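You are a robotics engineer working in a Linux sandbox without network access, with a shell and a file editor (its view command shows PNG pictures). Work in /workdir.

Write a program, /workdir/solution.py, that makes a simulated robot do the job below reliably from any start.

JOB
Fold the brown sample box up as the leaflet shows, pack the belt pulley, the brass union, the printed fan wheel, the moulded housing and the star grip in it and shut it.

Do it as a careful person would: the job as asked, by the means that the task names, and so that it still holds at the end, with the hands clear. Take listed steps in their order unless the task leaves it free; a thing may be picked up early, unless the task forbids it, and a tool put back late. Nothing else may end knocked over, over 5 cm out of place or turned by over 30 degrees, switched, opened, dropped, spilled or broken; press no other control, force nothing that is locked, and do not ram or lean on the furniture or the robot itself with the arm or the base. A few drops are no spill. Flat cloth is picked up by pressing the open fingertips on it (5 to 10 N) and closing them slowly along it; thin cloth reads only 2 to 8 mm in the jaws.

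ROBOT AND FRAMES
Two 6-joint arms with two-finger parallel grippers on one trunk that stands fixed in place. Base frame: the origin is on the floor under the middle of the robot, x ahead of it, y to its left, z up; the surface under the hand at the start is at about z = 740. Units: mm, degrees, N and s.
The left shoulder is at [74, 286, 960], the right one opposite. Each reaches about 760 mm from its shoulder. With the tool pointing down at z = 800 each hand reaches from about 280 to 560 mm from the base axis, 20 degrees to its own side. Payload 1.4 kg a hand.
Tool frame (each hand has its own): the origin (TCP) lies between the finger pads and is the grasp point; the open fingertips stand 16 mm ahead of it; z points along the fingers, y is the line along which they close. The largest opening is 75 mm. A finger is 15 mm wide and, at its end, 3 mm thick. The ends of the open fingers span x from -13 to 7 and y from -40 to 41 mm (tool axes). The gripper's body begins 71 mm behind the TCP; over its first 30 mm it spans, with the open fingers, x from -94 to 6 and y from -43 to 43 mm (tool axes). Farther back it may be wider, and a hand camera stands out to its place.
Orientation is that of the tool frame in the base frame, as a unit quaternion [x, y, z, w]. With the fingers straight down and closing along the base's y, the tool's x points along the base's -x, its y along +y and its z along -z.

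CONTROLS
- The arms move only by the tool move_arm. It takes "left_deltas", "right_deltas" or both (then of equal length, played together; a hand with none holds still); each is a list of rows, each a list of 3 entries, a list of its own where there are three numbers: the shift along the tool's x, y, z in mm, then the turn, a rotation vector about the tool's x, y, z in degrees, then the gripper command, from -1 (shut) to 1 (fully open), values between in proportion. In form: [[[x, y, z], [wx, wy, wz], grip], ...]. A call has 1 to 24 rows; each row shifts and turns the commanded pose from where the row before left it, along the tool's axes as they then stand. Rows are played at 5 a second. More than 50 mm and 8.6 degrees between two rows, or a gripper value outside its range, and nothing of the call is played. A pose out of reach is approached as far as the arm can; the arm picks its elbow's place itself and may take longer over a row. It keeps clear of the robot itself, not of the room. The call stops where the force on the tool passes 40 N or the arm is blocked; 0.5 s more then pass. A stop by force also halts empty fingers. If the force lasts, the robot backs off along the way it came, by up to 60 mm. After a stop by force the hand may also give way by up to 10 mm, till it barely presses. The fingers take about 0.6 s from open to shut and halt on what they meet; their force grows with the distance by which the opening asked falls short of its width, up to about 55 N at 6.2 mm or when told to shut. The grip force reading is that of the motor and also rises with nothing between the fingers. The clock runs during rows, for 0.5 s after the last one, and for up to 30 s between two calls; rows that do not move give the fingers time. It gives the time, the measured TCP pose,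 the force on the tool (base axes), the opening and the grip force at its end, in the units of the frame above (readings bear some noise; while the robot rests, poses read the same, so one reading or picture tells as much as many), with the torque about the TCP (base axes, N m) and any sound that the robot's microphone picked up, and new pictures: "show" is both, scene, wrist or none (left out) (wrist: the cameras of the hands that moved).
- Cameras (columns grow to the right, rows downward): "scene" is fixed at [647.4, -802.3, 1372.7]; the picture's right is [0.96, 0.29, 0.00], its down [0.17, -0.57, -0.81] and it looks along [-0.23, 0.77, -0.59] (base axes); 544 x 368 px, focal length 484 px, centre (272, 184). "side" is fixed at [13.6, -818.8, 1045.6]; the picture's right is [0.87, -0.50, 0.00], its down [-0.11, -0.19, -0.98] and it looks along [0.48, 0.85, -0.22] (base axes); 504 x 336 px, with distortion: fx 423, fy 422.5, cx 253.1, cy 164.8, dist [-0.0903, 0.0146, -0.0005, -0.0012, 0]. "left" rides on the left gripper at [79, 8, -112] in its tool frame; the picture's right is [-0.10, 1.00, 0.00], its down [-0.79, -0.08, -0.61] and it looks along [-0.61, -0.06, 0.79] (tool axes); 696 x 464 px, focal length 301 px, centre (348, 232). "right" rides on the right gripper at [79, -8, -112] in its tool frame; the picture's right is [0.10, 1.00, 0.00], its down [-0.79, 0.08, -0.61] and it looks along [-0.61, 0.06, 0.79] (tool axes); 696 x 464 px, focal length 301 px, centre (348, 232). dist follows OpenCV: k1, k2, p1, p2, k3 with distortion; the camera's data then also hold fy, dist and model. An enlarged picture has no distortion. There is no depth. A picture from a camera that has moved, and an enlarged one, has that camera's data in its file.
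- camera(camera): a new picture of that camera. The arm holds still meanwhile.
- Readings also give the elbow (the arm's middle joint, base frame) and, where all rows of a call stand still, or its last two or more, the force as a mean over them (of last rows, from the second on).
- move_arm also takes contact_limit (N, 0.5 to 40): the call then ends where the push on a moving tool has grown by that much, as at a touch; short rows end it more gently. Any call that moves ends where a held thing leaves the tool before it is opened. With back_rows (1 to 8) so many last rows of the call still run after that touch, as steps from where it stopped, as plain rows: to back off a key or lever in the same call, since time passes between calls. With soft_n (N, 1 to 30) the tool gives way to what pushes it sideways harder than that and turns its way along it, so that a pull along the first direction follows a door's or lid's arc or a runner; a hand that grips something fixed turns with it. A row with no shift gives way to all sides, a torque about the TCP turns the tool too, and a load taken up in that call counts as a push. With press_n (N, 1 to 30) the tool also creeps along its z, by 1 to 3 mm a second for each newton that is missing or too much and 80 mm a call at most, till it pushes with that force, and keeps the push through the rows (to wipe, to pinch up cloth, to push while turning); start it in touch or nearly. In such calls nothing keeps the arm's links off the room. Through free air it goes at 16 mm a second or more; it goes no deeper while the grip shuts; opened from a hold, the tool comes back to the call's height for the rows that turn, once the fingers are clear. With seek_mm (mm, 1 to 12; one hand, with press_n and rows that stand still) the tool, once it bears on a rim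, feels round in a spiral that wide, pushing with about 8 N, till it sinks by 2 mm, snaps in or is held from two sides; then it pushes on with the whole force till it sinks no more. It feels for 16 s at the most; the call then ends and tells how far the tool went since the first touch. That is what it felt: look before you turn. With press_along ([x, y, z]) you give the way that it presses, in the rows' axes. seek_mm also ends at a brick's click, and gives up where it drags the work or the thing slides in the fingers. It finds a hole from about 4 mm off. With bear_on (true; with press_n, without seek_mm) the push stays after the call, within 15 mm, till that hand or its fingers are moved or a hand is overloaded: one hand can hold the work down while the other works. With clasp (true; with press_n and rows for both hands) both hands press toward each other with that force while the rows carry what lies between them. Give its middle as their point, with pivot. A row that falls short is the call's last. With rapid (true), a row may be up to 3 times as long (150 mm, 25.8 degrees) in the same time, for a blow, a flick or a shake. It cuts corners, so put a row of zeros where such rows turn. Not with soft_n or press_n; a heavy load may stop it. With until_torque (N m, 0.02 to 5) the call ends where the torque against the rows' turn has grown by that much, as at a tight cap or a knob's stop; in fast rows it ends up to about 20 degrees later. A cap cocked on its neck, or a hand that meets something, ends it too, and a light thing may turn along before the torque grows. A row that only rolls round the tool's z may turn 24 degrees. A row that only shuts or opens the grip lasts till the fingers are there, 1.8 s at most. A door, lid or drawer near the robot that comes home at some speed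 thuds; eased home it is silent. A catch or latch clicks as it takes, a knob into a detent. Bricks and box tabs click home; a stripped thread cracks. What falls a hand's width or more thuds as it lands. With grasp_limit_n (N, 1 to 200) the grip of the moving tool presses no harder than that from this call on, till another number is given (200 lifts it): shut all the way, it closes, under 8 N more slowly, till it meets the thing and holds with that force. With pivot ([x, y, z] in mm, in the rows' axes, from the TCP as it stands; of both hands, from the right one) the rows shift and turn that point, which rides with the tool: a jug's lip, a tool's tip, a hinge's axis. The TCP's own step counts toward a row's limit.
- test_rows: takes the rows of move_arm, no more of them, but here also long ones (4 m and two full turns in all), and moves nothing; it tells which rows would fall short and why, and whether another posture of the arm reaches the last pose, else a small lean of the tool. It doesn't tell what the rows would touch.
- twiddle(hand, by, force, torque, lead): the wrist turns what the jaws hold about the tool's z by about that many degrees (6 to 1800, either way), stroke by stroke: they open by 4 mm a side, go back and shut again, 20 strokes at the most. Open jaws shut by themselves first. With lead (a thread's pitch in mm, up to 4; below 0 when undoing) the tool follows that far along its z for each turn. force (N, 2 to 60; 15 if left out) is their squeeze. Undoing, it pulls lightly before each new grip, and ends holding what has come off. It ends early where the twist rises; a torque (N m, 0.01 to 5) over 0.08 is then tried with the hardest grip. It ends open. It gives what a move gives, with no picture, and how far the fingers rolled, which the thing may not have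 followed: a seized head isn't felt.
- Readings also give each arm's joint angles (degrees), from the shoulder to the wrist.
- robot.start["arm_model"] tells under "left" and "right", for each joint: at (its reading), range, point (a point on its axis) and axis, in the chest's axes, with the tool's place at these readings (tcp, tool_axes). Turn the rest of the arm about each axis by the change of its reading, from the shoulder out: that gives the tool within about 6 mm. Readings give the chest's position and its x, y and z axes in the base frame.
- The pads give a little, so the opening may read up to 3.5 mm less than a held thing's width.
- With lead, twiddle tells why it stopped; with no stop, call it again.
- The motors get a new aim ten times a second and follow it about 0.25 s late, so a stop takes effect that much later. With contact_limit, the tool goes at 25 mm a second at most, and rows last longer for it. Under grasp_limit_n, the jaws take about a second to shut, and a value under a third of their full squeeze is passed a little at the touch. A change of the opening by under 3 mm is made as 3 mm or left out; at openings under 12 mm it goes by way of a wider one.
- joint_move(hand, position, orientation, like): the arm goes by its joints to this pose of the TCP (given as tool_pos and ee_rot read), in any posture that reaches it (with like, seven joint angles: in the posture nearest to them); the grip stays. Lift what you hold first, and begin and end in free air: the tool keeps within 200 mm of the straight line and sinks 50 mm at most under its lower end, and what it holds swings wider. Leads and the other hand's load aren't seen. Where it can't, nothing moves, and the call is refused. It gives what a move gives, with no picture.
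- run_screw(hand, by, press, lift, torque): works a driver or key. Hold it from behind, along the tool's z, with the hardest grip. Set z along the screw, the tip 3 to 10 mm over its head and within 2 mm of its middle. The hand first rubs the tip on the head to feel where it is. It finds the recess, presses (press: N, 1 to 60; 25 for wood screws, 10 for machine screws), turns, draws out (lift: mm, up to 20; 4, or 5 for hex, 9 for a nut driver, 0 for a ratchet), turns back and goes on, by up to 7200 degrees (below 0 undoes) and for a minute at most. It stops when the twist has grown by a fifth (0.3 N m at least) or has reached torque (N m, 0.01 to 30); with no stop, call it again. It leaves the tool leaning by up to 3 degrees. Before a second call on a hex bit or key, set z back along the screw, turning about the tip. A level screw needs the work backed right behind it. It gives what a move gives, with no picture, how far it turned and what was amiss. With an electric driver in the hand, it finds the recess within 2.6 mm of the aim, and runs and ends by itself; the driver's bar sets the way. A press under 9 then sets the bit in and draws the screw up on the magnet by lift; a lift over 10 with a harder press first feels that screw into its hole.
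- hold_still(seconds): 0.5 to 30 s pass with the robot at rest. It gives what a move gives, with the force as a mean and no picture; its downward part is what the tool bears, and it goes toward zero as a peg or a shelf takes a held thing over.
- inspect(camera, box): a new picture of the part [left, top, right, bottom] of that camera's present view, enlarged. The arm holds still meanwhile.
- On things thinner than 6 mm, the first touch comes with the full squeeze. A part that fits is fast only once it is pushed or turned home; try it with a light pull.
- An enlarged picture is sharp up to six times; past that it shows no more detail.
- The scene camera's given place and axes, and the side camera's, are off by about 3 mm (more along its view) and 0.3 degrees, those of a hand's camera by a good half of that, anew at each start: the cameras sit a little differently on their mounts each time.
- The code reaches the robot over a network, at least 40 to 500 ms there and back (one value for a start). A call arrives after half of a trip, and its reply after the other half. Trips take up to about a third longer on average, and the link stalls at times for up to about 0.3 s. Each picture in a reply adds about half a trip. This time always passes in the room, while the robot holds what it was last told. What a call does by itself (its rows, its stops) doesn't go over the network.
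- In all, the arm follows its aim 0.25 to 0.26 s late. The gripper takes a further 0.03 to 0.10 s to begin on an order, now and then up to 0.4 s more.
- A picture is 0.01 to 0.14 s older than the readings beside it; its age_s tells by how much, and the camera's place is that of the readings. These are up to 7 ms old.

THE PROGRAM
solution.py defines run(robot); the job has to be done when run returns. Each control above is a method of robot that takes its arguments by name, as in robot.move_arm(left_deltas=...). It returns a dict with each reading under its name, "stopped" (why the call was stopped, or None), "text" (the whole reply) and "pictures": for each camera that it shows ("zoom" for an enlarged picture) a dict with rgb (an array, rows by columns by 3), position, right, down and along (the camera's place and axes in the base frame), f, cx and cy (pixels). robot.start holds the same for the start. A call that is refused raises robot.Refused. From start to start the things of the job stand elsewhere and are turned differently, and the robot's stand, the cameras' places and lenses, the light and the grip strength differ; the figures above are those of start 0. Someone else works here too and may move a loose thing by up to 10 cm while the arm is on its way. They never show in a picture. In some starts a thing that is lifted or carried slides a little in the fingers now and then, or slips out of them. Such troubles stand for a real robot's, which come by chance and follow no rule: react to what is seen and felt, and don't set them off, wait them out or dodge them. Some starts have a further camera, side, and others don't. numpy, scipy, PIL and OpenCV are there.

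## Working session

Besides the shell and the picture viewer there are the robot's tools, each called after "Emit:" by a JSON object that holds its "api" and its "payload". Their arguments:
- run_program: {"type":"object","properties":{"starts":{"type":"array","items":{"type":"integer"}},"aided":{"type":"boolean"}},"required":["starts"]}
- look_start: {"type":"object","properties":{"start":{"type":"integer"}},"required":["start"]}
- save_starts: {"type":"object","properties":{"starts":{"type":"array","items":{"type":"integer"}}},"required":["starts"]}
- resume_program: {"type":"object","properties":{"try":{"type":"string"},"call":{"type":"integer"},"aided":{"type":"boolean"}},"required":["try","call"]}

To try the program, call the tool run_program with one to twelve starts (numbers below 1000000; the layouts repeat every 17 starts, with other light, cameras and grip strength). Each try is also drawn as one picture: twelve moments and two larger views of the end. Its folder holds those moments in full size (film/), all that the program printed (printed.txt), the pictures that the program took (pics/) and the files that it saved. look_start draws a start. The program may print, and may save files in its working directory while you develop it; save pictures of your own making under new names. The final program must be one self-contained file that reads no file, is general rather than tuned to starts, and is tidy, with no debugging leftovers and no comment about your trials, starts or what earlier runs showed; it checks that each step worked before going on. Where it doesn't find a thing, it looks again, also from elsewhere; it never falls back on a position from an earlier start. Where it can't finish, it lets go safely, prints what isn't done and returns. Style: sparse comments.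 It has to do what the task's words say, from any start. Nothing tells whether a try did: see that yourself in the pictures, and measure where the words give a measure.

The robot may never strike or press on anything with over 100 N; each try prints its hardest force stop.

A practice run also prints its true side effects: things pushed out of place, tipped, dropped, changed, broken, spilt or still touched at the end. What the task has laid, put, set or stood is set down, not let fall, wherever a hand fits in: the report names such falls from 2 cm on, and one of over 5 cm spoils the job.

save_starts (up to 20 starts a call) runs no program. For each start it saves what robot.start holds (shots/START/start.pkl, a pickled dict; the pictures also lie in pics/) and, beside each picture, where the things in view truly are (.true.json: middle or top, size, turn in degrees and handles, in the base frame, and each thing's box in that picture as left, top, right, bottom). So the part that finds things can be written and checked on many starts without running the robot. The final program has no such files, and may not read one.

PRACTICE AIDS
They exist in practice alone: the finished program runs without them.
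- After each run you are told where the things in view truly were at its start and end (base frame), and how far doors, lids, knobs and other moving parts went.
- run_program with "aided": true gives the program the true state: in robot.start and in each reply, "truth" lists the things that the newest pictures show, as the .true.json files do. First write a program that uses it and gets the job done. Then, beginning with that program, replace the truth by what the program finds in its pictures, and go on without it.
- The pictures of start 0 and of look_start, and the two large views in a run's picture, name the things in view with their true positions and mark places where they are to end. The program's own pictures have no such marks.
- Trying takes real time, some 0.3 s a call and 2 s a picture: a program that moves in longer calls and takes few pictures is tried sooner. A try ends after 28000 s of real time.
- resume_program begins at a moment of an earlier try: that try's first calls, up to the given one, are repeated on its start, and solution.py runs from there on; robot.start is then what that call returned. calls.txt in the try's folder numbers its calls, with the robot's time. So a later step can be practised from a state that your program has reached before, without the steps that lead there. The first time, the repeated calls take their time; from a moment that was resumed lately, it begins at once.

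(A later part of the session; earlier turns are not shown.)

Emit:
{"api": "run_program", "payload": {"starts": [4,12], "aided": true}}

```text
start 4: the program ran to its end; ended at 71 s after 22 calls; force stops 0; side effects: return box is still touched; picture: runs/016_start4/film.png
truly, at the start (base frame, mm): brown sample box middle [415.0, -12.0, 741.0], turned -87.0 degrees; belt pulley middle [312.0, 252.0, 748.0], turned -93.0 degrees; brown sample box inside top [417.0, -12.0, 743.0], turned -87.0 degrees; brass union middle [420.0, 229.0, 749.0], turned -16.0 degrees; printed fan wheel middle [243.0, -194.0, 749.0], turned -96.0 degrees; moulded housing middle [393.0, -239.0, 748.0], turned 61.0 degrees; star grip middle [308.0, -313.0, 749.0], turned -71.0 degrees; brown sample box left front ear middle [314.0, 96.0, 741.0], turned to -0.0 degrees (shut 90.0, open 0.0); brown sample box left side middle [408.0, 102.0, 741.0], turned to 0.0 degrees (shut 90.0, open 0.0); brown sample box front wall middle [324.0, -18.0, 741.0], turned to -0.0 degrees (shut 90.0, open 0.0); brown sample box wall top middle [298.0, -20.0, 741.0], turned to -0.0 degrees (shut 90.0, open 0.0); brown sample box inner wall middle [272.0, -21.0, 741.0], turned to 0.0 degrees (shut 90.0, open 0.0); brown sample box right front ear middle [328.0, -132.0, 741.0], turned to -0.0 degrees (shut 90.0, open 0.0); brown sample box left back ear middle [499.0, 107.0, 741.0], turned to 0.0 degrees (shut 90.0, open 0.0); brown sample box back wall middle [507.0, -7.0, 741.0], turned to -0.0 degrees (shut 90.0, open 0.0); brown sample box right side middle [422.0, -126.0, 741.0], turned to 0.0 degrees (shut 90.0, open 0.0)
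truly, at the end (base frame, mm): brown sample box middle [415.0, -8.0, 741.0], turned -87.0 degrees; belt pulley middle [312.0, 252.0, 748.0], turned -93.0 degrees; brown sample box inside top [416.0, -8.0, 743.0], turned -87.0 degrees; brass union middle [420.0, 229.0, 749.0], turned -16.0 degrees; printed fan wheel middle [243.0, -194.0, 749.0], turned -96.0 degrees; moulded housing middle [393.0, -239.0, 748.0], turned 61.0 degrees; star grip middle [308.0, -313.0, 749.0], turned -71.0 degrees; brown sample box right side middle [421.0, -122.0, 742.0], turned to 1.0 degrees (shut 90.0, open 0.0); brown sample box right back ear middle [512.0, -117.0, 742.0], turned to 0.1 degrees (shut 90.0, open 0.0); brown sample box right front ear middle [327.0, -127.0, 742.0], turned to -0.0 degrees (shut 90.0, open 0.0); brown sample box back wall middle [506.0, -3.0, 741.0], turned to 0.1 degrees (shut 90.0, open 0.0); brown sample box front wall middle [323.0, -13.0, 742.0], turned to 0.2 degrees (shut 90.0, open 0.0); brown sample box wall top middle [297.0, -15.0, 742.0], turned to -0.0 degrees (shut 90.0, open 0.0); brown sample box inner wall middle [272.0, -16.0, 742.0], turned to -0.0 degrees (shut 90.0, open 0.0); brown sample box right lid wing middle [601.0, -102.0, 742.0], turned to -0.0 degrees (shut 90.0, open 0.0); brown sample box left side middle [409.0, 106.0, 742.0], turned to 1.3 degrees (shut 90.0, open 0.0)
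truly, parts that move: brown sample box left front ear turns from 90 (shut) to 0 (open) degrees: -0 at the start, -0 to -0 on the way, 0 at the end; brown sample box left side turns from 90 (shut) to 0 (open) degrees: 0 at the start, 0 to 3.7 on the way, 1.3 at the end; brown sample box front wall turns from 90 (shut) to 0 (open) degrees: -0 at the start, -0 to 0.2 on the way, 0.2 at the end; brown sample box wall top turns from 90 (shut) to 0 (open) degrees: -0 at the start, -0 to -0 on the way, -0 at the end; brown sample box inner wall turns from 90 (shut) to 0 (open) degrees: 0 at the start, 0 to 0 on the way, -0 at the end; brown sample box right front ear turns from 90 (shut) to 0 (open) degrees: -0 at the start, -0 to -0 on the way, -0 at the end; brown sample box left back ear turns from 90 (shut) to 0 (open) degrees: 0 at the start, 0 to 0.1 on the way, 0.1 at the end; brown sample box back wall turns from 90 (shut) to 0 (open) degrees: -0 at the start, -0 to 1.1 on the way, 0.1 at the end

start 12: the program ran to its end; ended at 67 s after 24 calls; force stops 0; side effects: return box left side is still touched; picture: runs/016_start12/film.png
truly, at the start (base frame, mm): brown sample box middle [384.0, 44.0, 741.0], turned -88.0 degrees; belt pulley middle [307.0, 280.0, 748.0], turned -70.0 degrees; brown sample box inside top [385.0, 45.0, 743.0], turned -88.0 degrees; brass union middle [472.0, 298.0, 749.0], turned -17.0 degrees; printed fan wheel middle [322.0, -202.0, 749.0], turned -103.0 degrees; moulded housing middle [427.0, -160.0, 748.0], turned 89.0 degrees; star grip middle [350.0, -282.0, 749.0], turned -93.0 degrees; brown sample box right front ear middle [293.0, -73.0, 741.0], turned to -0.0 degrees (shut 90.0, open 0.0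); brown sample box right side middle [387.0, -70.0, 741.0], turned to 0.0 degrees (shut 90.0, open 0.0); brown sample box left front ear middle [286.0, 155.0, 741.0], turned to -0.0 degrees (shut 90.0, open 0.0); brown sample box left side middle [380.0, 159.0, 741.0], turned to 0.0 degrees (shut 90.0, open 0.0); brown sample box front wall middle [292.0, 41.0, 741.0], turned to -0.0 degrees (shut 90.0, open 0.0); brown sample box wall top middle [266.0, 41.0, 741.0], turned to -0.0 degrees (shut 90.0, open 0.0); brown sample box inner wall middle [241.0, 40.0, 741.0], turned to 0.0 degrees (shut 90.0, open 0.0); brown sample box right back ear middle [479.0, -66.0, 741.0], turned to 0.0 degrees (shut 90.0, open 0.0); brown sample box left back ear middle [471.0, 161.0, 741.0], turned to 0.0 degrees (shut 90.0, open 0.0)
truly, at the end (base frame, mm): brown sample box middle [355.0, 22.0, 742.0], turned -86.0 degrees; belt pulley middle [307.0, 280.0, 748.0], turned -70.0 degrees; brown sample box inside top [356.0, 22.0, 743.0], turned -86.0 degrees; brass union middle [472.0, 298.0, 749.0], turned -17.0 degrees; printed fan wheel middle [322.0, -202.0, 749.0], turned -103.0 degrees; moulded housing middle [427.0, -160.0, 748.0], turned 89.0 degrees; star grip middle [350.0, -282.0, 749.0], turned -93.0 degrees; brown sample box left side middle [347.0, 136.0, 742.0], turned to -0.0 degrees (shut 90.0, open 0.0); brown sample box left lid wing middle [528.0, 139.0, 742.0], turned to 0.1 degrees (shut 90.0, open 0.0); brown sample box left front ear middle [252.0, 129.0, 742.0], turned to 0.1 degrees (shut 90.0, open 0.0); brown sample box left back ear middle [437.0, 142.0, 742.0], turned to 0.1 degrees (shut 90.0, open 0.0); brown sample box lid middle [533.0, 35.0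, 742.0], turned to -0.0 degrees (shut 90.0, open 0.0); brown sample box front wall middle [263.0, 15.0, 742.0], turned to 0.1 degrees (shut 90.0, open 0.0); brown sample box lid flap middle [614.0, 41.0, 742.0], turned to -0.0 degrees (shut 90.0, open 0.0); brown sample box back wall middle [446.0, 29.0, 742.0], turned to 0.0 degrees (shut 90.0, open 0.0); brown sample box wall top middle [237.0, 13.0, 742.0], turned to -0.0 degrees (shut 90.0, open 0.0)
truly, parts that move: brown sample box right front ear turns from 90 (shut) to 0 (open) degrees: -0 at the start, -0 to -0 on the way, -0 at the end; brown sample box right side turns from 90 (shut) to 0 (open) degrees: 0 at the start, 0 to 0 on the way, 0 at the end; brown sample box left front ear turns from 90 (shut) to 0 (open) degrees: -0 at the start, -0 to 0.1 on the way, 0.1 at the end; brown sample box left side turns from 90 (shut) to 0 (open) degrees: 0 at the start, 0 to 0 on the way, -0 at the end; brown sample box front wall turns from 90 (shut) to 0 (open) degrees: -0 at the start, -0 to 0.1 on the way, 0.1 at the end; brown sample box wall top turns from 90 (shut) to 0 (open) degrees: -0 at the start, -0 to -0 on the way, -0 at the end; brown sample box inner wall turns from 90 (shut) to 0 (open) degrees: 0 at the start, 0 to 0 on the way, -0 at the end; brown sample box right back ear turns from 90 (shut) to 0 (open) degrees: 0 at the start, 0 to 0 on the way, 0 at the end
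```

```bash
cd /workdir; dev/lg 2 | sed 's/ w 60.1//;s/ w 59.9//'
```

```text
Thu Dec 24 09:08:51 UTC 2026
== runs/016_start12
STOP 9 stopped in row 18 (right hand): the arm was blocked; the commanded pose is now the measured one
9 hold [-44.1 115.7  11.2] F [-1.6 -0.   0.6] w 0.0 B [384.  45.] 2 (0, 742.0) {}
10 in [105.9 108.    0.5] F [-5.   1.4 -3.3] w 0.0 B [374.  40.] 5 (0, 742.0) {'left back ear': -0.0, 'left side': 0.0}
11 up 5 [ 82.  116.4   0.6] F [-2.9  1.2 -1.1] w 0.0 B [360.  36.] 9 (0, 742.0) {'left back ear': -0.0}
12 up 10 [ 74.2 117.7   0.8] F [-2.6  0.4  0.2] w 0.0 B [355.  34.] 11 (0, 742.0) {'left back ear': 0.0}
14 off [141.4 108.9  17.3] F [ 4.2 -0.8 -0.5] w 0.0 B [377.  35.] 2 (0, 742.0) {'left back ear': 0.0, 'left side': 0.0}
15 in [ 89.8 112.6   0.4] F [ 0.5 -1.  -5.2] w 0.0 B [363.  29.] 7 (0, 742.0) {'left back ear': 0.0, 'left side': -0.0}
16 up 5 [ 82.2 114.2   0.7] F [-3.8  1.8 -0.7] w 0.0 B [359.  28.] 8 (0, 742.0) {'left back ear': 0.0}
17 up 10 [ 75.3 116.1   0.7] F [-3.5  1.8 -1.1] w 0.0 B [355.  26.] 9 (0, 742.0) {'left back ear': 0.0}
19 off [142.3 108.8  14.4] F [ 7.9 -1.9  0.1] w 0.0 B [369.  25.] 2 (0, 741.0) {'left back ear': 0.0, 'left side': 0.0}
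20 in [ 90.1 111.5   1.7] F [-0.4 -0.7 -2.6] w 0.0 B [361.  24.] 5 (0, 742.0) {'left back ear': 0.0, 'left side': -0.0}
21 up 5 [ 85.4 113.6   0.7] F [-3.8  1.4  0.1] w 0.0 B [358.  23.] 6 (0, 742.0) {'left back ear': 0.0}
22 up 10 [ 80.7 116.3   0.9] F [-3.5  0.4 -0.3] w 0.0 B [356.  23.] 7 (0, 742.0) {'left back ear': 0.0}
24 off [141.8 107.7  17.1] F [-4.3  2.3  0.2] w 0.0 B [355.  22.] 4 (0, 742.0) {'left back ear': 0.1, 'left side': -0.0}
== runs/016_start4
12 (0, 8, 7) [  32.1 -139.4    9.2] [ -29.3 -136.8    0.5] F [-1.1  8.1 -0.5] B [415. -12.] 3 (2, 745.0) {'left side': 1.9}
13    up [  31.2 -133.2    8.6] [ -30.8 -133.     8.6] F [-1.2  1.2  1.5] B [415. -12.] 3 (4, 747.0) {'left side': 3.7}
16 hold [  0.6 -84.9   6.2] F [  0.3  -1.3 -17.3] w 0.0 B [415.  -8.] 3 (0, 741.0) {'right side': 1.0, 'left side': 1.4}
19 arc 30 [   2.3 -102.    37.2] F [-0.2 -1.1 -1.1] B [415.  -8.] 3 (0, 741.0) {'right side': 1.0}
22 wait [   2.3 -102.    37.2] F [-0.2 -1.1 -1.1] B [415.  -8.] 3 (0, 741.0) {'right side': 1.0, 'left side': 1.3}
```

```bash
cd /workdir; ls; wc -l src/*.py dev/*.py
```

```text
dev
pics
runs
shots
solution.py
src
start0
tmp
  136 src/a_geom.py
   66 src/b_model.py
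  201 src/c_see.py
  108 src/d_move.py
   94 dev/base.py
   21 dev/e1.py
   21 dev/e2.py
   32 dev/e3.py
   52 dev/e4.py
   30 dev/quick.py
   49 dev/rig.py
   11 dev/sheet.py
   54 dev/x.py
  875 total
```

```bash
cd /workdir; cat src/a_geom.py src/b_model.py
```

```text
"""Folds the mailer box, packs the five parts and shuts the lid."""
import cv2
import numpy as np
from scipy.spatial.transform import Rotation

A = np.array
SIGN = {'left': 1, 'right': -1}
OTHER = {'left': 'right', 'right': 'left'}
X, Y, Z = np.eye(3)


class Failed(Exception):
    pass


def pose(R=None, p=(0, 0, 0)):
    M = np.eye(4)
    if R is not None:
        M[:3, :3] = R
    M[:3, 3] = p
    return M


def unit(v):
    return A(v, float) / np.linalg.norm(v)


def rot(axis, deg):
    x, y, z = unit(axis)
    K = A([[0, -z, y], [z, 0, -x], [-y, x, 0]])
    return np.eye(3) + sin(deg) * K + (1 - cos(deg)) * K @ K


def sin(deg):
    return np.sin(np.radians(deg))


def cos(deg):
    return np.cos(np.radians(deg))


def inv(M):
    return pose(M[:3, :3].T, -M[:3, :3].T @ M[:3, 3])


def at(M, P):
    return A(P, float) @ M[:3, :3].T + M[:3, 3]


def turn_of(M):
    return Rotation.from_matrix(M[:3, :3]).as_rotvec(degrees=True)


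def twist(d):
    return pose(Rotation.from_rotvec(d[3:6], degrees=True).as_matrix(), d[:3])


def about(axis, deg, p):
    R = rot(axis, deg)
    return pose(R, p - R @ A(p, float))


def blend(M0, M1, t, pt):
    R = M0[:3, :3] @ Rotation.from_rotvec(turn_of(inv(M0) @ M1) * t, degrees=True).as_matrix()
    return pose(R, at(M0, pt) * (1 - t) + at(M1, pt) * t - R @ pt)


def lean(azimuth, dip):
    return A([cos(azimuth) * cos(dip), sin(azimuth) * cos(dip), -sin(dip)])


TIP = A([0, 0, 16.])


def hand(p, z, x, pt=TIP):
    """Tool pose with its point pt at p, the fingers along z and the camera toward x."""
    z = unit(z)
    x = unit(x - z * np.dot(x, z))
    R = np.stack([x, np.cross(z, x), z], 1)
    return pose(R, p - R @ A(pt, float))


# ---------------------------------------------------------------- arm

STIFF = np.radians([80, 80, 80, 10, 10, 10])
FRICTION = A([.1, .35, .22, .22, .26, .2])
FLEX = A([0, .034, .067, .45, .7, 0])
MASSES = [(0, [0, 0, 0]), (1.4, [0, 0, 132]), (1, [-50, 0, 125]), (.45, [0, 0, 50]), (.4, [0, 0, 20]), (.75, [3, 0, 70])]


def chain(k, q):
    s = SIGN[k]
    axes = [-s * Z, Y, Y, Y, -s * X, -s * Z]
    steps = [(60, 300 * s, 960), (20, 0, 0), (0, 0, 264), (-60, 0, 245), (0, 0, 74), (0, 0, 0)]
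    M, joints = np.eye(4), []
    for axis, step, a in zip(axes, steps, q - A([0, 0, 0, 0, 90, 0])):
        M = M @ pose(rot(axis, a), step)
        joints.append((M[:3, :3] @ axis, M))
    return joints, M @ pose(None, (44, 0, 166.3))


def fk(k, q):
    return chain(k, q)[1]


def ik(k, M):
    """Joint angles and the reach to spare."""
    s = SIGN[k]
    z, x = M[:3, 2], M[:3, 0]
    W = at(M, [-44, 0, -166.3]) - [60, 300 * s, 960]
    az = np.arctan2(W[1], W[0])
    r = A([np.cos(az), np.sin(az), 0])
    pitch = np.arctan2(z @ r, z[2]) % (2 * np.pi)
    side = np.arcsin(np.clip(z @ np.cross(Z, r), -1, 1))
    a, b = np.hypot(W[0], W[1]) - 20 - 74 * np.sin(pitch), W[2] - 74 * np.cos(pitch)
    d = np.hypot(a, b)
    e = np.arccos(np.clip((d * d - 264 ** 2 - 252.2 ** 2) / (2 * 264 * 252.2), -1, 1))
    q2 = np.arctan2(a, b) - np.arctan2(252.2 * np.sin(e), 264 + 252.2 * np.cos(e))
    x0 = r * np.cos(pitch) - Z * np.sin(pitch)
    roll = np.arctan2(np.cross(x0, x) @ z, x0 @ x)
    q = np.degrees([-s * az, q2, e, pitch - q2 - e, s * side, -s * roll])
    return q + [0, 0, 13.76, -13.76, 90, 0], 516.2 - d


def room(k, M):
    """How far a pose lies inside the arm's limits, roughly in degrees."""
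    q, spare = ik(k, M)
    return min(spare / 2, 88 - abs(q[3]), q[4] - 2, 178 - q[4], 118 - abs(q[5]))


def sag(k, q):
    joints = chain(k, q)[0]
    loads = [(m, at(M, c)) for (m, c), (_, M) in zip(MASSES, joints)]
    torque = [sum(m * (p - M[:3, 3]) for m, p in loads[i:]) @ np.cross(axis, Z) * .00981
              for i, (axis, M) in enumerate(joints)]
    return FLEX * torque


# ---------------------------------------------------------------- box
# Box frame: x from the front wall to the lid, y to the left, origin under the middle of the floor.

def mirrored(half):
    return half + [(u, -v) for u, v in half[::-1]]


def panels():
    """name: (parent, outline when flat); the outline's closing edge is the crease."""
    P = {'floor': (None, mirrored([(-69, 91.3), (69, 91.3)])),
         'front': ('floor', mirrored([(-69, 92.7), (-114.5, 92.7)])),
         'top': ('front', mirrored([(-114.5, 88.8), (-121.3, 88.8)])),
         'inner': ('top', mirrored([(-121.3, 89.1), (-163.9, 85.7), (-163.9, 67.5), (-166.9, 65.5),
                                    (-166.9, 34), (-163.9, 32)])),
         'back': ('floor', mirrored([(69, 92.4), (114.5, 92.4)])),
         'lid': ('back', mirrored([(114.5, 87.5), (242, 87.5)])),
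         'tuck': ('lid', mirrored([(242, 82.9), (280.4, 71.4)]))}
    half = {'side': ('floor', [(-66.3, 91.3), (-66.3, 136.9), (66.3, 136.9), (66.3, 91.3)]),
            'front ear': ('side', [(-66.3, 94.4), (-124.3, 94.4), (-124.3, 124.9), (-104, 134.9), (-66.3, 134.9)]),
            'back ear': ('side', [(66.3, 94.4), (119.3, 94.4), (119.3, 124.8), (100, 134.9), (66.3, 134.9)]),
            'wing': ('lid', [(121.3, 86), (123, 94.5), (127.5, 101.5), (135, 108.7), (147, 116.8), (162, 124.4),
                             (223, 124.4), (237.3, 86)])}
    for k, s in SIGN.items():
        for name, (parent, points) in half.items():
            P[f'{k} {name}'] = (f'{k} side' if parent == 'side' else parent, [(u, s * v) for u, v in points])
    return {n: (parent, A([(u, v, HALF_CARD) for u, v in points])) for n, (parent, points) in P.items()}


HALF_CARD = 1.4
PANELS = panels()
FLAPS = list(PANELS)[1:]
CREASES = {}
for _name in FLAPS:
    _rim = PANELS[_name][1]
    _axis = unit(_rim[-1] - _rim[0])
    CREASES[_name] = (_axis * np.sign(np.cross(_axis, _rim.mean(0) - _rim[0])[2]), _rim[0])


def folded(angles):
    """Each panel's move away from its flat place."""
    F = {'floor': np.eye(4)}
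    for n in FLAPS:
        F[n] = F[PANELS[n][0]] @ about(CREASES[n][0], angles[n], CREASES[n][1])
    return F


def rim_points():
    rows = []
    for i, name in enumerate(FLAPS):
        rim = PANELS[name][1]
        spin = np.sign(np.cross(rim, np.roll(rim, -1, 0))[:, 2].sum())
        for j, (a, b) in enumerate(zip(rim, np.roll(rim, -1, 0))):
            crease = j == len(rim) - 1
            shared = any(PANELS[c][0] == name and abs(np.cross(CREASES[c][0], [a, b] - CREASES[c][1])).max() < 2
                         for c in FLAPS)
            length = np.linalg.norm(b - a)
            if length > 8 and not shared:
                d = (b - a) / length
                rows += [(a + d * t, d, spin * np.cross(d, Z), i, crease)
                         for t in np.linspace(2.5, length - 2.5, max(2, int(length / 4)))]
    return [A(column) for column in zip(*rows)]


RIM, RIM_ALONG, RIM_OUT, RIM_FLAP, RIM_CREASE = rim_points()
```

```bash
cd /workdir; cat src/c_see.py src/d_move.py
```

```text
# ---------------------------------------------------------------- seeing

def project(pic, P):
    return P[..., :2] / np.maximum(P[..., 2:], 5) * pic['f'] + [pic['cx'] - .5, pic['cy'] - .5]


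def sample(image, m):
    m = m.astype(np.float32)
    return cv2.remap(image, m[..., 0], m[..., 1], cv2.INTER_LINEAR, borderValue=np.nan)


def fingertip(pic, guess):
    """The pixel where a finger's outline has narrowed to 8 px."""
    u, v = np.round(guess).astype(int)
    patch = pic['rgb'][v - 16:v + 16, u - 20:u + 21].mean(2)
    lo, hi = np.percentile(patch, [4, 70])
    dark = cv2.resize(patch, None, fx=4, fy=4) < (lo + hi) / 2
    width = dark.sum(1) / 4
    i = np.argmax(width >= 8)
    if hi < 2 * lo + 20 or width[:8].any() or not 0 < i < 110:
        return None
    rows = np.arange(i - 4, i + 5)
    column = np.nonzero(dark[rows])[1].mean()
    row = np.polyval(np.polyfit(width[rows], rows, 1), 8)
    return A([u - 20, v - 16]) + (A([column, row]) - 1.5) / 4


class View:
    """One hand camera picture with the joint angles at which it was taken."""

    def __init__(self, k, pic, tool, q):
        self.k, self.pic, self.q = k, pic, q
        self.mount = inv(tool) @ hand(pic['position'], pic['along'], pic['right'], (0, 0, 0))
        self.rgb = cv2.GaussianBlur(pic['rgb'].astype(np.float32), (0, 0), .6)
        self.light = self.rgb.mean(2)
        self.red = self.rgb[..., 0] - self.rgb[..., 1]
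        self.tint = self.red / (self.light + 10)

    def silhouette(self, C, F, scale=1):
        h, w = self.light.shape
        mask = np.zeros((h // scale, w // scale), np.uint8)
        for name, (_, rim) in PANELS.items():
            P = at(C @ F[name], rim)
            if P[:, 2].max() > 20:
                m = (project(self.pic, P) + .5) / scale - .5
                cv2.fillPoly(mask, [np.round(np.clip(m, -2e4, 2e4) * 8).astype(np.int32)], 1, shift=3)
        return mask


class World:
    """Kalman filter over both arms' errors (base, joints, camera mount), the box's pose and its creases."""
    ARM = {'left': 0, 'right': 18}
    BOX = 36
    FLAP = {name: 42 + i for i, name in enumerate(FLAPS)}

    def __init__(self, table):
        arm = [8, 5, 1.5, .2, .4, .01, .8, .5, .6, 2.5, 2.5, 2.5, 1.2, 1.2, 3, .15, .15, .15]
        self.x = np.zeros(42 + len(FLAPS))
        for k, i in self.ARM.items():
            self.x[i:i + 9] = [-2, 0, -.4, .17 * SIGN[k], -.95, 0, 0, .5, -.25]
        self.x[self.BOX + 2] = table
        self.P = np.diag(A(arm * 2 + [30, 30, .3, .01, .01, 10] + [.05] * len(FLAPS)) ** 2)
        self.last = {}

    def base(self, k, x):
        origin = pose(None, (60, 300 * SIGN[k], 960))
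        return origin @ twist(x[self.ARM[k]:]) @ inv(origin)

    def tool(self, k, q, x=None):
        x = self.x if x is None else x
        i = self.ARM[k]
        return self.base(k, x) @ fk(k, q + x[i + 6:i + 12])

    def joints(self, k, M):
        i = self.ARM[k]
        q = ik(k, inv(self.base(k, self.x)) @ M)[0] - self.x[i + 6:i + 12]
        return q - sag(k, q)

    def camera(self, view, x=None):
        x = self.x if x is None else x
        return self.tool(view.k, view.q, x) @ view.mount @ twist(x[self.ARM[view.k] + 12:])

    def box(self, x=None):
        b = (self.x if x is None else x)[self.BOX:]
        return pose(rot(Z, b[5]) @ rot(Y, b[4]) @ rot(X, b[3]), b[:3])

    def angles(self, x=None):
        return dict(zip(FLAPS, (self.x if x is None else x)[42:]))

    def angle(self, name):
        return self.x[self.FLAP[name]]

    def reset(self, i, value, spread):
        self.x[i] = value
        self.P[i], self.P[:, i] = 0, 0
        self.P[i, i] = spread ** 2

    def expect(self, name, value, spread):
        self.reset(self.FLAP[name], value, spread)

    def place(self, B):
        self.x[self.BOX:self.BOX + 2] = B[:2, 3]
        self.x[self.BOX + 5] = np.degrees(np.arctan2(B[1, 0], B[0, 0]))

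    def loosen(self, mm, deg):
        for j, spread in ((0, mm), (1, mm), (5, deg)):
            self.P[self.BOX + j, self.BOX + j] += spread ** 2

    def fit_mount(self, view):
        s, i = SIGN[view.k], self.ARM[view.k] + 12
        for mark in ([5, -38.9 * s, 14], [5.05, 39.4 * s, 14]):
            def pixel(d):
                return project(view.pic, at(inv(view.mount @ twist(d)), mark))
            d = self.x[i:i + 6]
            seen = fingertip(view.pic, pixel(d))
            if seen is not None:
                H = np.zeros((2, len(self.x)))
                H[:, i:i + 6] = A([pixel(d + e * .01) - pixel(d) for e in np.eye(6)]).T / .01
                S, miss = H @ self.P @ H.T + np.eye(2) * .3, seen - pixel(d)
                if miss @ np.linalg.solve(S, miss) < 14:
                    K = self.P @ H.T @ np.linalg.inv(S)
                    self.x, self.P = self.x + K @ miss, self.P - K @ H @ self.P

    def outline(self, view, x):
        """Points on the box's outline: pixels, outward normals, and how they move with x and with camera play."""
        def seen_from(y):
            return inv(self.camera(view, y)) @ self.box(y)
        C, F = seen_from(x), folded(self.angles(x))
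        M = A([C @ F[n] for n in FLAPS])[RIM_FLAP]
        R = M[:, :3, :3]
        P, along, out = (np.einsum('nij,nj->ni', R, v) for v in (RIM, RIM_ALONG, RIM_OUT))
        P += M[:, :3, 3]
        across = np.cross(P, along)
        across /= np.linalg.norm(across, axis=1)[:, None]
        across *= np.sign((across * out).sum(1))[:, None]
        rise = abs((across * R[:, :, 2]).sum(1))
        P += across * (HALF_CARD * np.where(RIM_CREASE, 1, rise * np.where((P * out).sum(1) < 0, .2, 1)))[:, None]
        m = project(view.pic, P)
        normal = across[:, :2] / np.linalg.norm(across[:, :2], axis=1)[:, None]
        mask = view.silhouette(C, F).astype(np.float32)
        px = view.pic['f'] / np.maximum(P[:, 2], 5)
        beyond = sample(mask, m[:, None] + normal[:, None] * (A([2, 4])[None] + .6 * px[:, None])[..., None])
        keep = (P[:, 2] > 25) & (beyond.sum(1) == 0)
        P, m, normal, px, flap = P[keep], m[keep], normal[keep], px[keep], RIM_FLAP[keep]
        grad = np.c_[normal, -(normal * P[:, :2]).sum(1) / P[:, 2]] * px[:, None]
        play = np.c_[grad, np.radians(np.cross(P, grad))]
        J = np.zeros((len(P), len(x)))
        for j in [*range(self.ARM[view.k], self.ARM[view.k] + 18), *range(self.BOX, self.BOX + 6)]:
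            D = seen_from(x + np.eye(len(x))[j] * .01) @ inv(C)
            J[:, j] = play @ np.r_[D[:3, 3], turn_of(D)] / .01
        for i, name in enumerate(FLAPS):
            rows = flap == i
            while name != 'floor':
                axis, point = (C @ F[name])[:3, :3] @ CREASES[name][0], at(C @ F[name], CREASES[name][1])
                J[rows, self.FLAP[name]] = play[rows] @ np.r_[np.radians(np.cross(point, axis)), axis]
                name = PANELS[name][0]
        return m, normal, px, np.c_[J, play], flap

    @staticmethod
    def edges(view, m, normal, reach):
        """How far along each normal the picture turns from card to table."""
        ts = np.arange(-reach.max() - 3, reach.max() + 3.1, .5)
        S = m[:, None] + normal[:, None] * ts[None, :, None]
        tint, red = sample(view.tint, S), sample(view.red, S)
        fall = np.nan_to_num(red[:, 4:-8] - red[:, 8:-4])
        far = abs(ts[6:-6]) / reach[:, None]
        score = np.where((tint[:, :-12] > .05) & (tint[:, 12:] < -.1) & (far <= 1), fall * (1 - .3 * far), 0)
        k = score.argmax(1)
        window = red[np.arange(len(k))[:, None], k[:, None] + np.arange(13)]
        share = np.clip((window - window[:, -1:]) / (window[:, :1] - window[:, -1:] + 1e-6), 0, 1)
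        return np.nan_to_num(ts[k] + .5 * (share.sum(1) - .5)), score.max(1) > 4

    def update(self, view):
        """Fits the outline; returns how many points agree on each flap."""
        i, n = self.ARM[view.k] + 6, len(self.x)
        moved = np.minimum(abs(view.q - self.last.get(view.k, view.q)), 60)
        self.P[range(i, i + 6), range(i, i + 6)] += A([.03, .03, .03, .08, .08, .08]) ** 2 * moved / 30
        self.last[view.k] = view.q
        prior = np.zeros((n + 6, n + 6))
        prior[:n, :n], prior[n:, n:] = self.P, np.diag(A([.3, .3, .3, .05, .05, .05]) ** 2)
        know, d, P, good = np.linalg.inv(prior), np.zeros(n + 6), prior, A([], int)
        for shrink in (1, .6, .35, .2, .1, .05, 0, 0):
            m, normal, px, J, flap = self.outline(view, self.x + d[:n])
            if len(m) < 10:
                break
            shift = J[:, n:] @ d[n:]
            reach = np.clip(3 * np.sqrt((J @ (shrink ** 2 * prior + (shrink < 1) * P) * J).sum(1)), 3, 45)
            off, found = self.edges(view, m + normal * shift[:, None], normal, reach)
            noise, step = .4 + (.45 * px) ** 2, np.zeros(n + 6)
            for soft in (reach / 2, reach / 4, reach / 6):
                miss = off - J @ step
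                w = found / noise / (1 + (miss / np.maximum(soft, .5 + .15 * px)) ** 2) ** 2
                P = np.linalg.inv(know + J.T @ (J * w[:, None]))
                step = P @ (J.T @ (w * off) - know @ d)
            d += step
            good = flap[found & (abs(off - J @ step) < .8 + .4 * px)]
        if len(good) >= 12:
            self.x, self.P = self.x + d[:n], (P + P.T)[:n, :n] / 2
        return dict(zip(FLAPS, np.bincount(good, minlength=len(FLAPS))))


# ---------------------------------------------------------------- moving

class Way:
    """A true tool pose to pass, with the push (at the tool point pt) and the twist to be exerted there."""

    def __init__(self, M, width=None, push=(0, 0, 0), pt=TIP, torque=(0, 0, 0), speed=30, swing=False):
        self.M, self.width, self.speed, self.swing = M, width, speed, swing
        self.push, self.pt, self.torque = A(push, float), A(pt, float), A(torque, float)

    def but(self, **changes):
        return Way(**{**vars(self), **changes})

    def moved(self, D, **changes):
        return self.but(M=D @ self.M, **changes)

    def shifted(self, d, **changes):
        return self.moved(pose(None, d), **changes)

    def seen_from(self, B):
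        return self.moved(B, push=B[:3, :3] @ self.push, torque=B[:3, :3] @ self.torque)

    def load(self, k, q):
        joints, M = chain(k, q)
        p = at(M, self.pt)
        return A([axis @ (np.cross(p - J[:3, 3], self.push) / 1000 + self.torque) for axis, J in joints])


class Hands:
    def __init__(self, robot, world):
        self.robot, self.world, self.reply = robot, world, robot.start
        self.sent = {k: self.reading(k) for k in SIGN}
        self.width = {k: self.reply[k + '_width'] for k in SIGN}
        self.drift = {k: np.zeros(6) for k in SIGN}
        self.aim = {k: ik(k, self.sent[k])[0] for k in SIGN}
        self.load = {k: np.zeros(6) for k in SIGN}

    def reading(self, k):
        return pose(Rotation.from_quat(self.reply[k + '_ee_rot']).as_matrix(), self.reply[k + '_tool_pos'])

    def joints(self, k):
        q = ik(k, self.reading(k))[0]
        return q + sag(k, q) + .08 * (q - ik(k, self.sent[k])[0]) - [.1 * self.drift[k][0], 0, 0, 0, 0, 0]

    def where(self, k):
        return self.world.tool(k, self.joints(k))

    def bearing(self, k):
        """The force that the hand exerts."""
        return -A(self.reply[k + '_ft_force'])

    def view(self, k):
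        pic = self.reply['pictures'].get(k) or self.robot.camera(camera=k)['pictures'][k]
        return View(k, pic, self.reading(k), self.joints(k))

    def leg(self, k, way):
        """The way from the present aim as a function of 0..1, and the rows it needs."""
        q0, q1, load0 = self.aim[k], self.world.joints(k, way.M), self.load[k]
        M0, M1, load1 = fk(k, q0), fk(k, q1), way.load(k, q1)

        def point(t):
            q = q0 + (q1 - q0) * t if way.swing else ik(k, blend(M0, M1, t, way.pt))[0]
            return q, load0 + (load1 - load0) * t
        marks = [fk(k, q + load / STIFF) for q, load in map(point, np.linspace(0, 1, 7))]
        steps = [inv(a) @ b for a, b in zip(marks, marks[1:])]
        need = 6 * max(max(np.linalg.norm(D[:3, 3]) / way.speed,
                           np.linalg.norm(turn_of(D)) / min(7.2, 1.5 + way.speed / 3)) for D in steps)
        return point, max(1, int(np.ceil(need)))

    def move(self, plan, rest=0, look=False, **options):
        """plan: for each hand a list of ways, played leg by leg together. False if the arm was stopped."""
        plan = {k: ways if isinstance(ways, list) else [ways] for k, ways in plan.items()}
        rows = {k: [] for k in plan}
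        for i in range(max(map(len, plan.values()))):
            ways = {k: ways[min(i, len(ways) - 1)] for k, ways in plan.items()}
            legs = {k: self.leg(k, way) for k, way in ways.items()}
            n = max(need for _, need in legs.values())
            for k, way in ways.items():
                self.width[k] = self.width[k] if way.width is None else way.width
                for j in range(n):
                    q, self.load[k] = legs[k][0]((j + 1) / n)
                    self.drift[k] = np.clip(self.drift[k] + (q - self.aim[k]) / .3, -1, 1)
                    self.aim[k] = q
                    rows[k].append((fk(k, q + 1.08 * self.load[k] / STIFF + FRICTION * self.drift[k]), self.width[k]))
        return self.play({k: r + r[-1:] * (3 if look else rest) for k, r in rows.items()}, look, **options)

    def play(self, rows, look, **options):
        total = max(map(len, rows.values()))
        for i in range(0, total, 24):
            call = dict(options)
            for k in rows:
                call[k + '_deltas'] = []
                for M, width in rows[k][i:i + 24]:
                    D = inv(self.sent[k]) @ M
                    d = np.r_[D[:3, 3], turn_of(D)]
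                    d /= max(1, np.linalg.norm(d[:3]) / 49, np.linalg.norm(d[3:]) / 8.5)
                    self.sent[k] = self.sent[k] @ twist(d)
                    call[k + '_deltas'].append([d[:3].tolist(), d[3:].tolist(), float(np.clip(width / 37.5 - 1, -1, 1))])
            if look and i + 24 >= total:
                call['show'] = 'wrist'
            self.reply = self.robot.move_arm(**call)
            if self.reply['stopped']:
                for k in rows:
                    self.sent[k], self.load[k] = self.reading(k), np.zeros(6)
                    self.aim[k] = ik(k, self.sent[k])[0]
                return False
        return True
```

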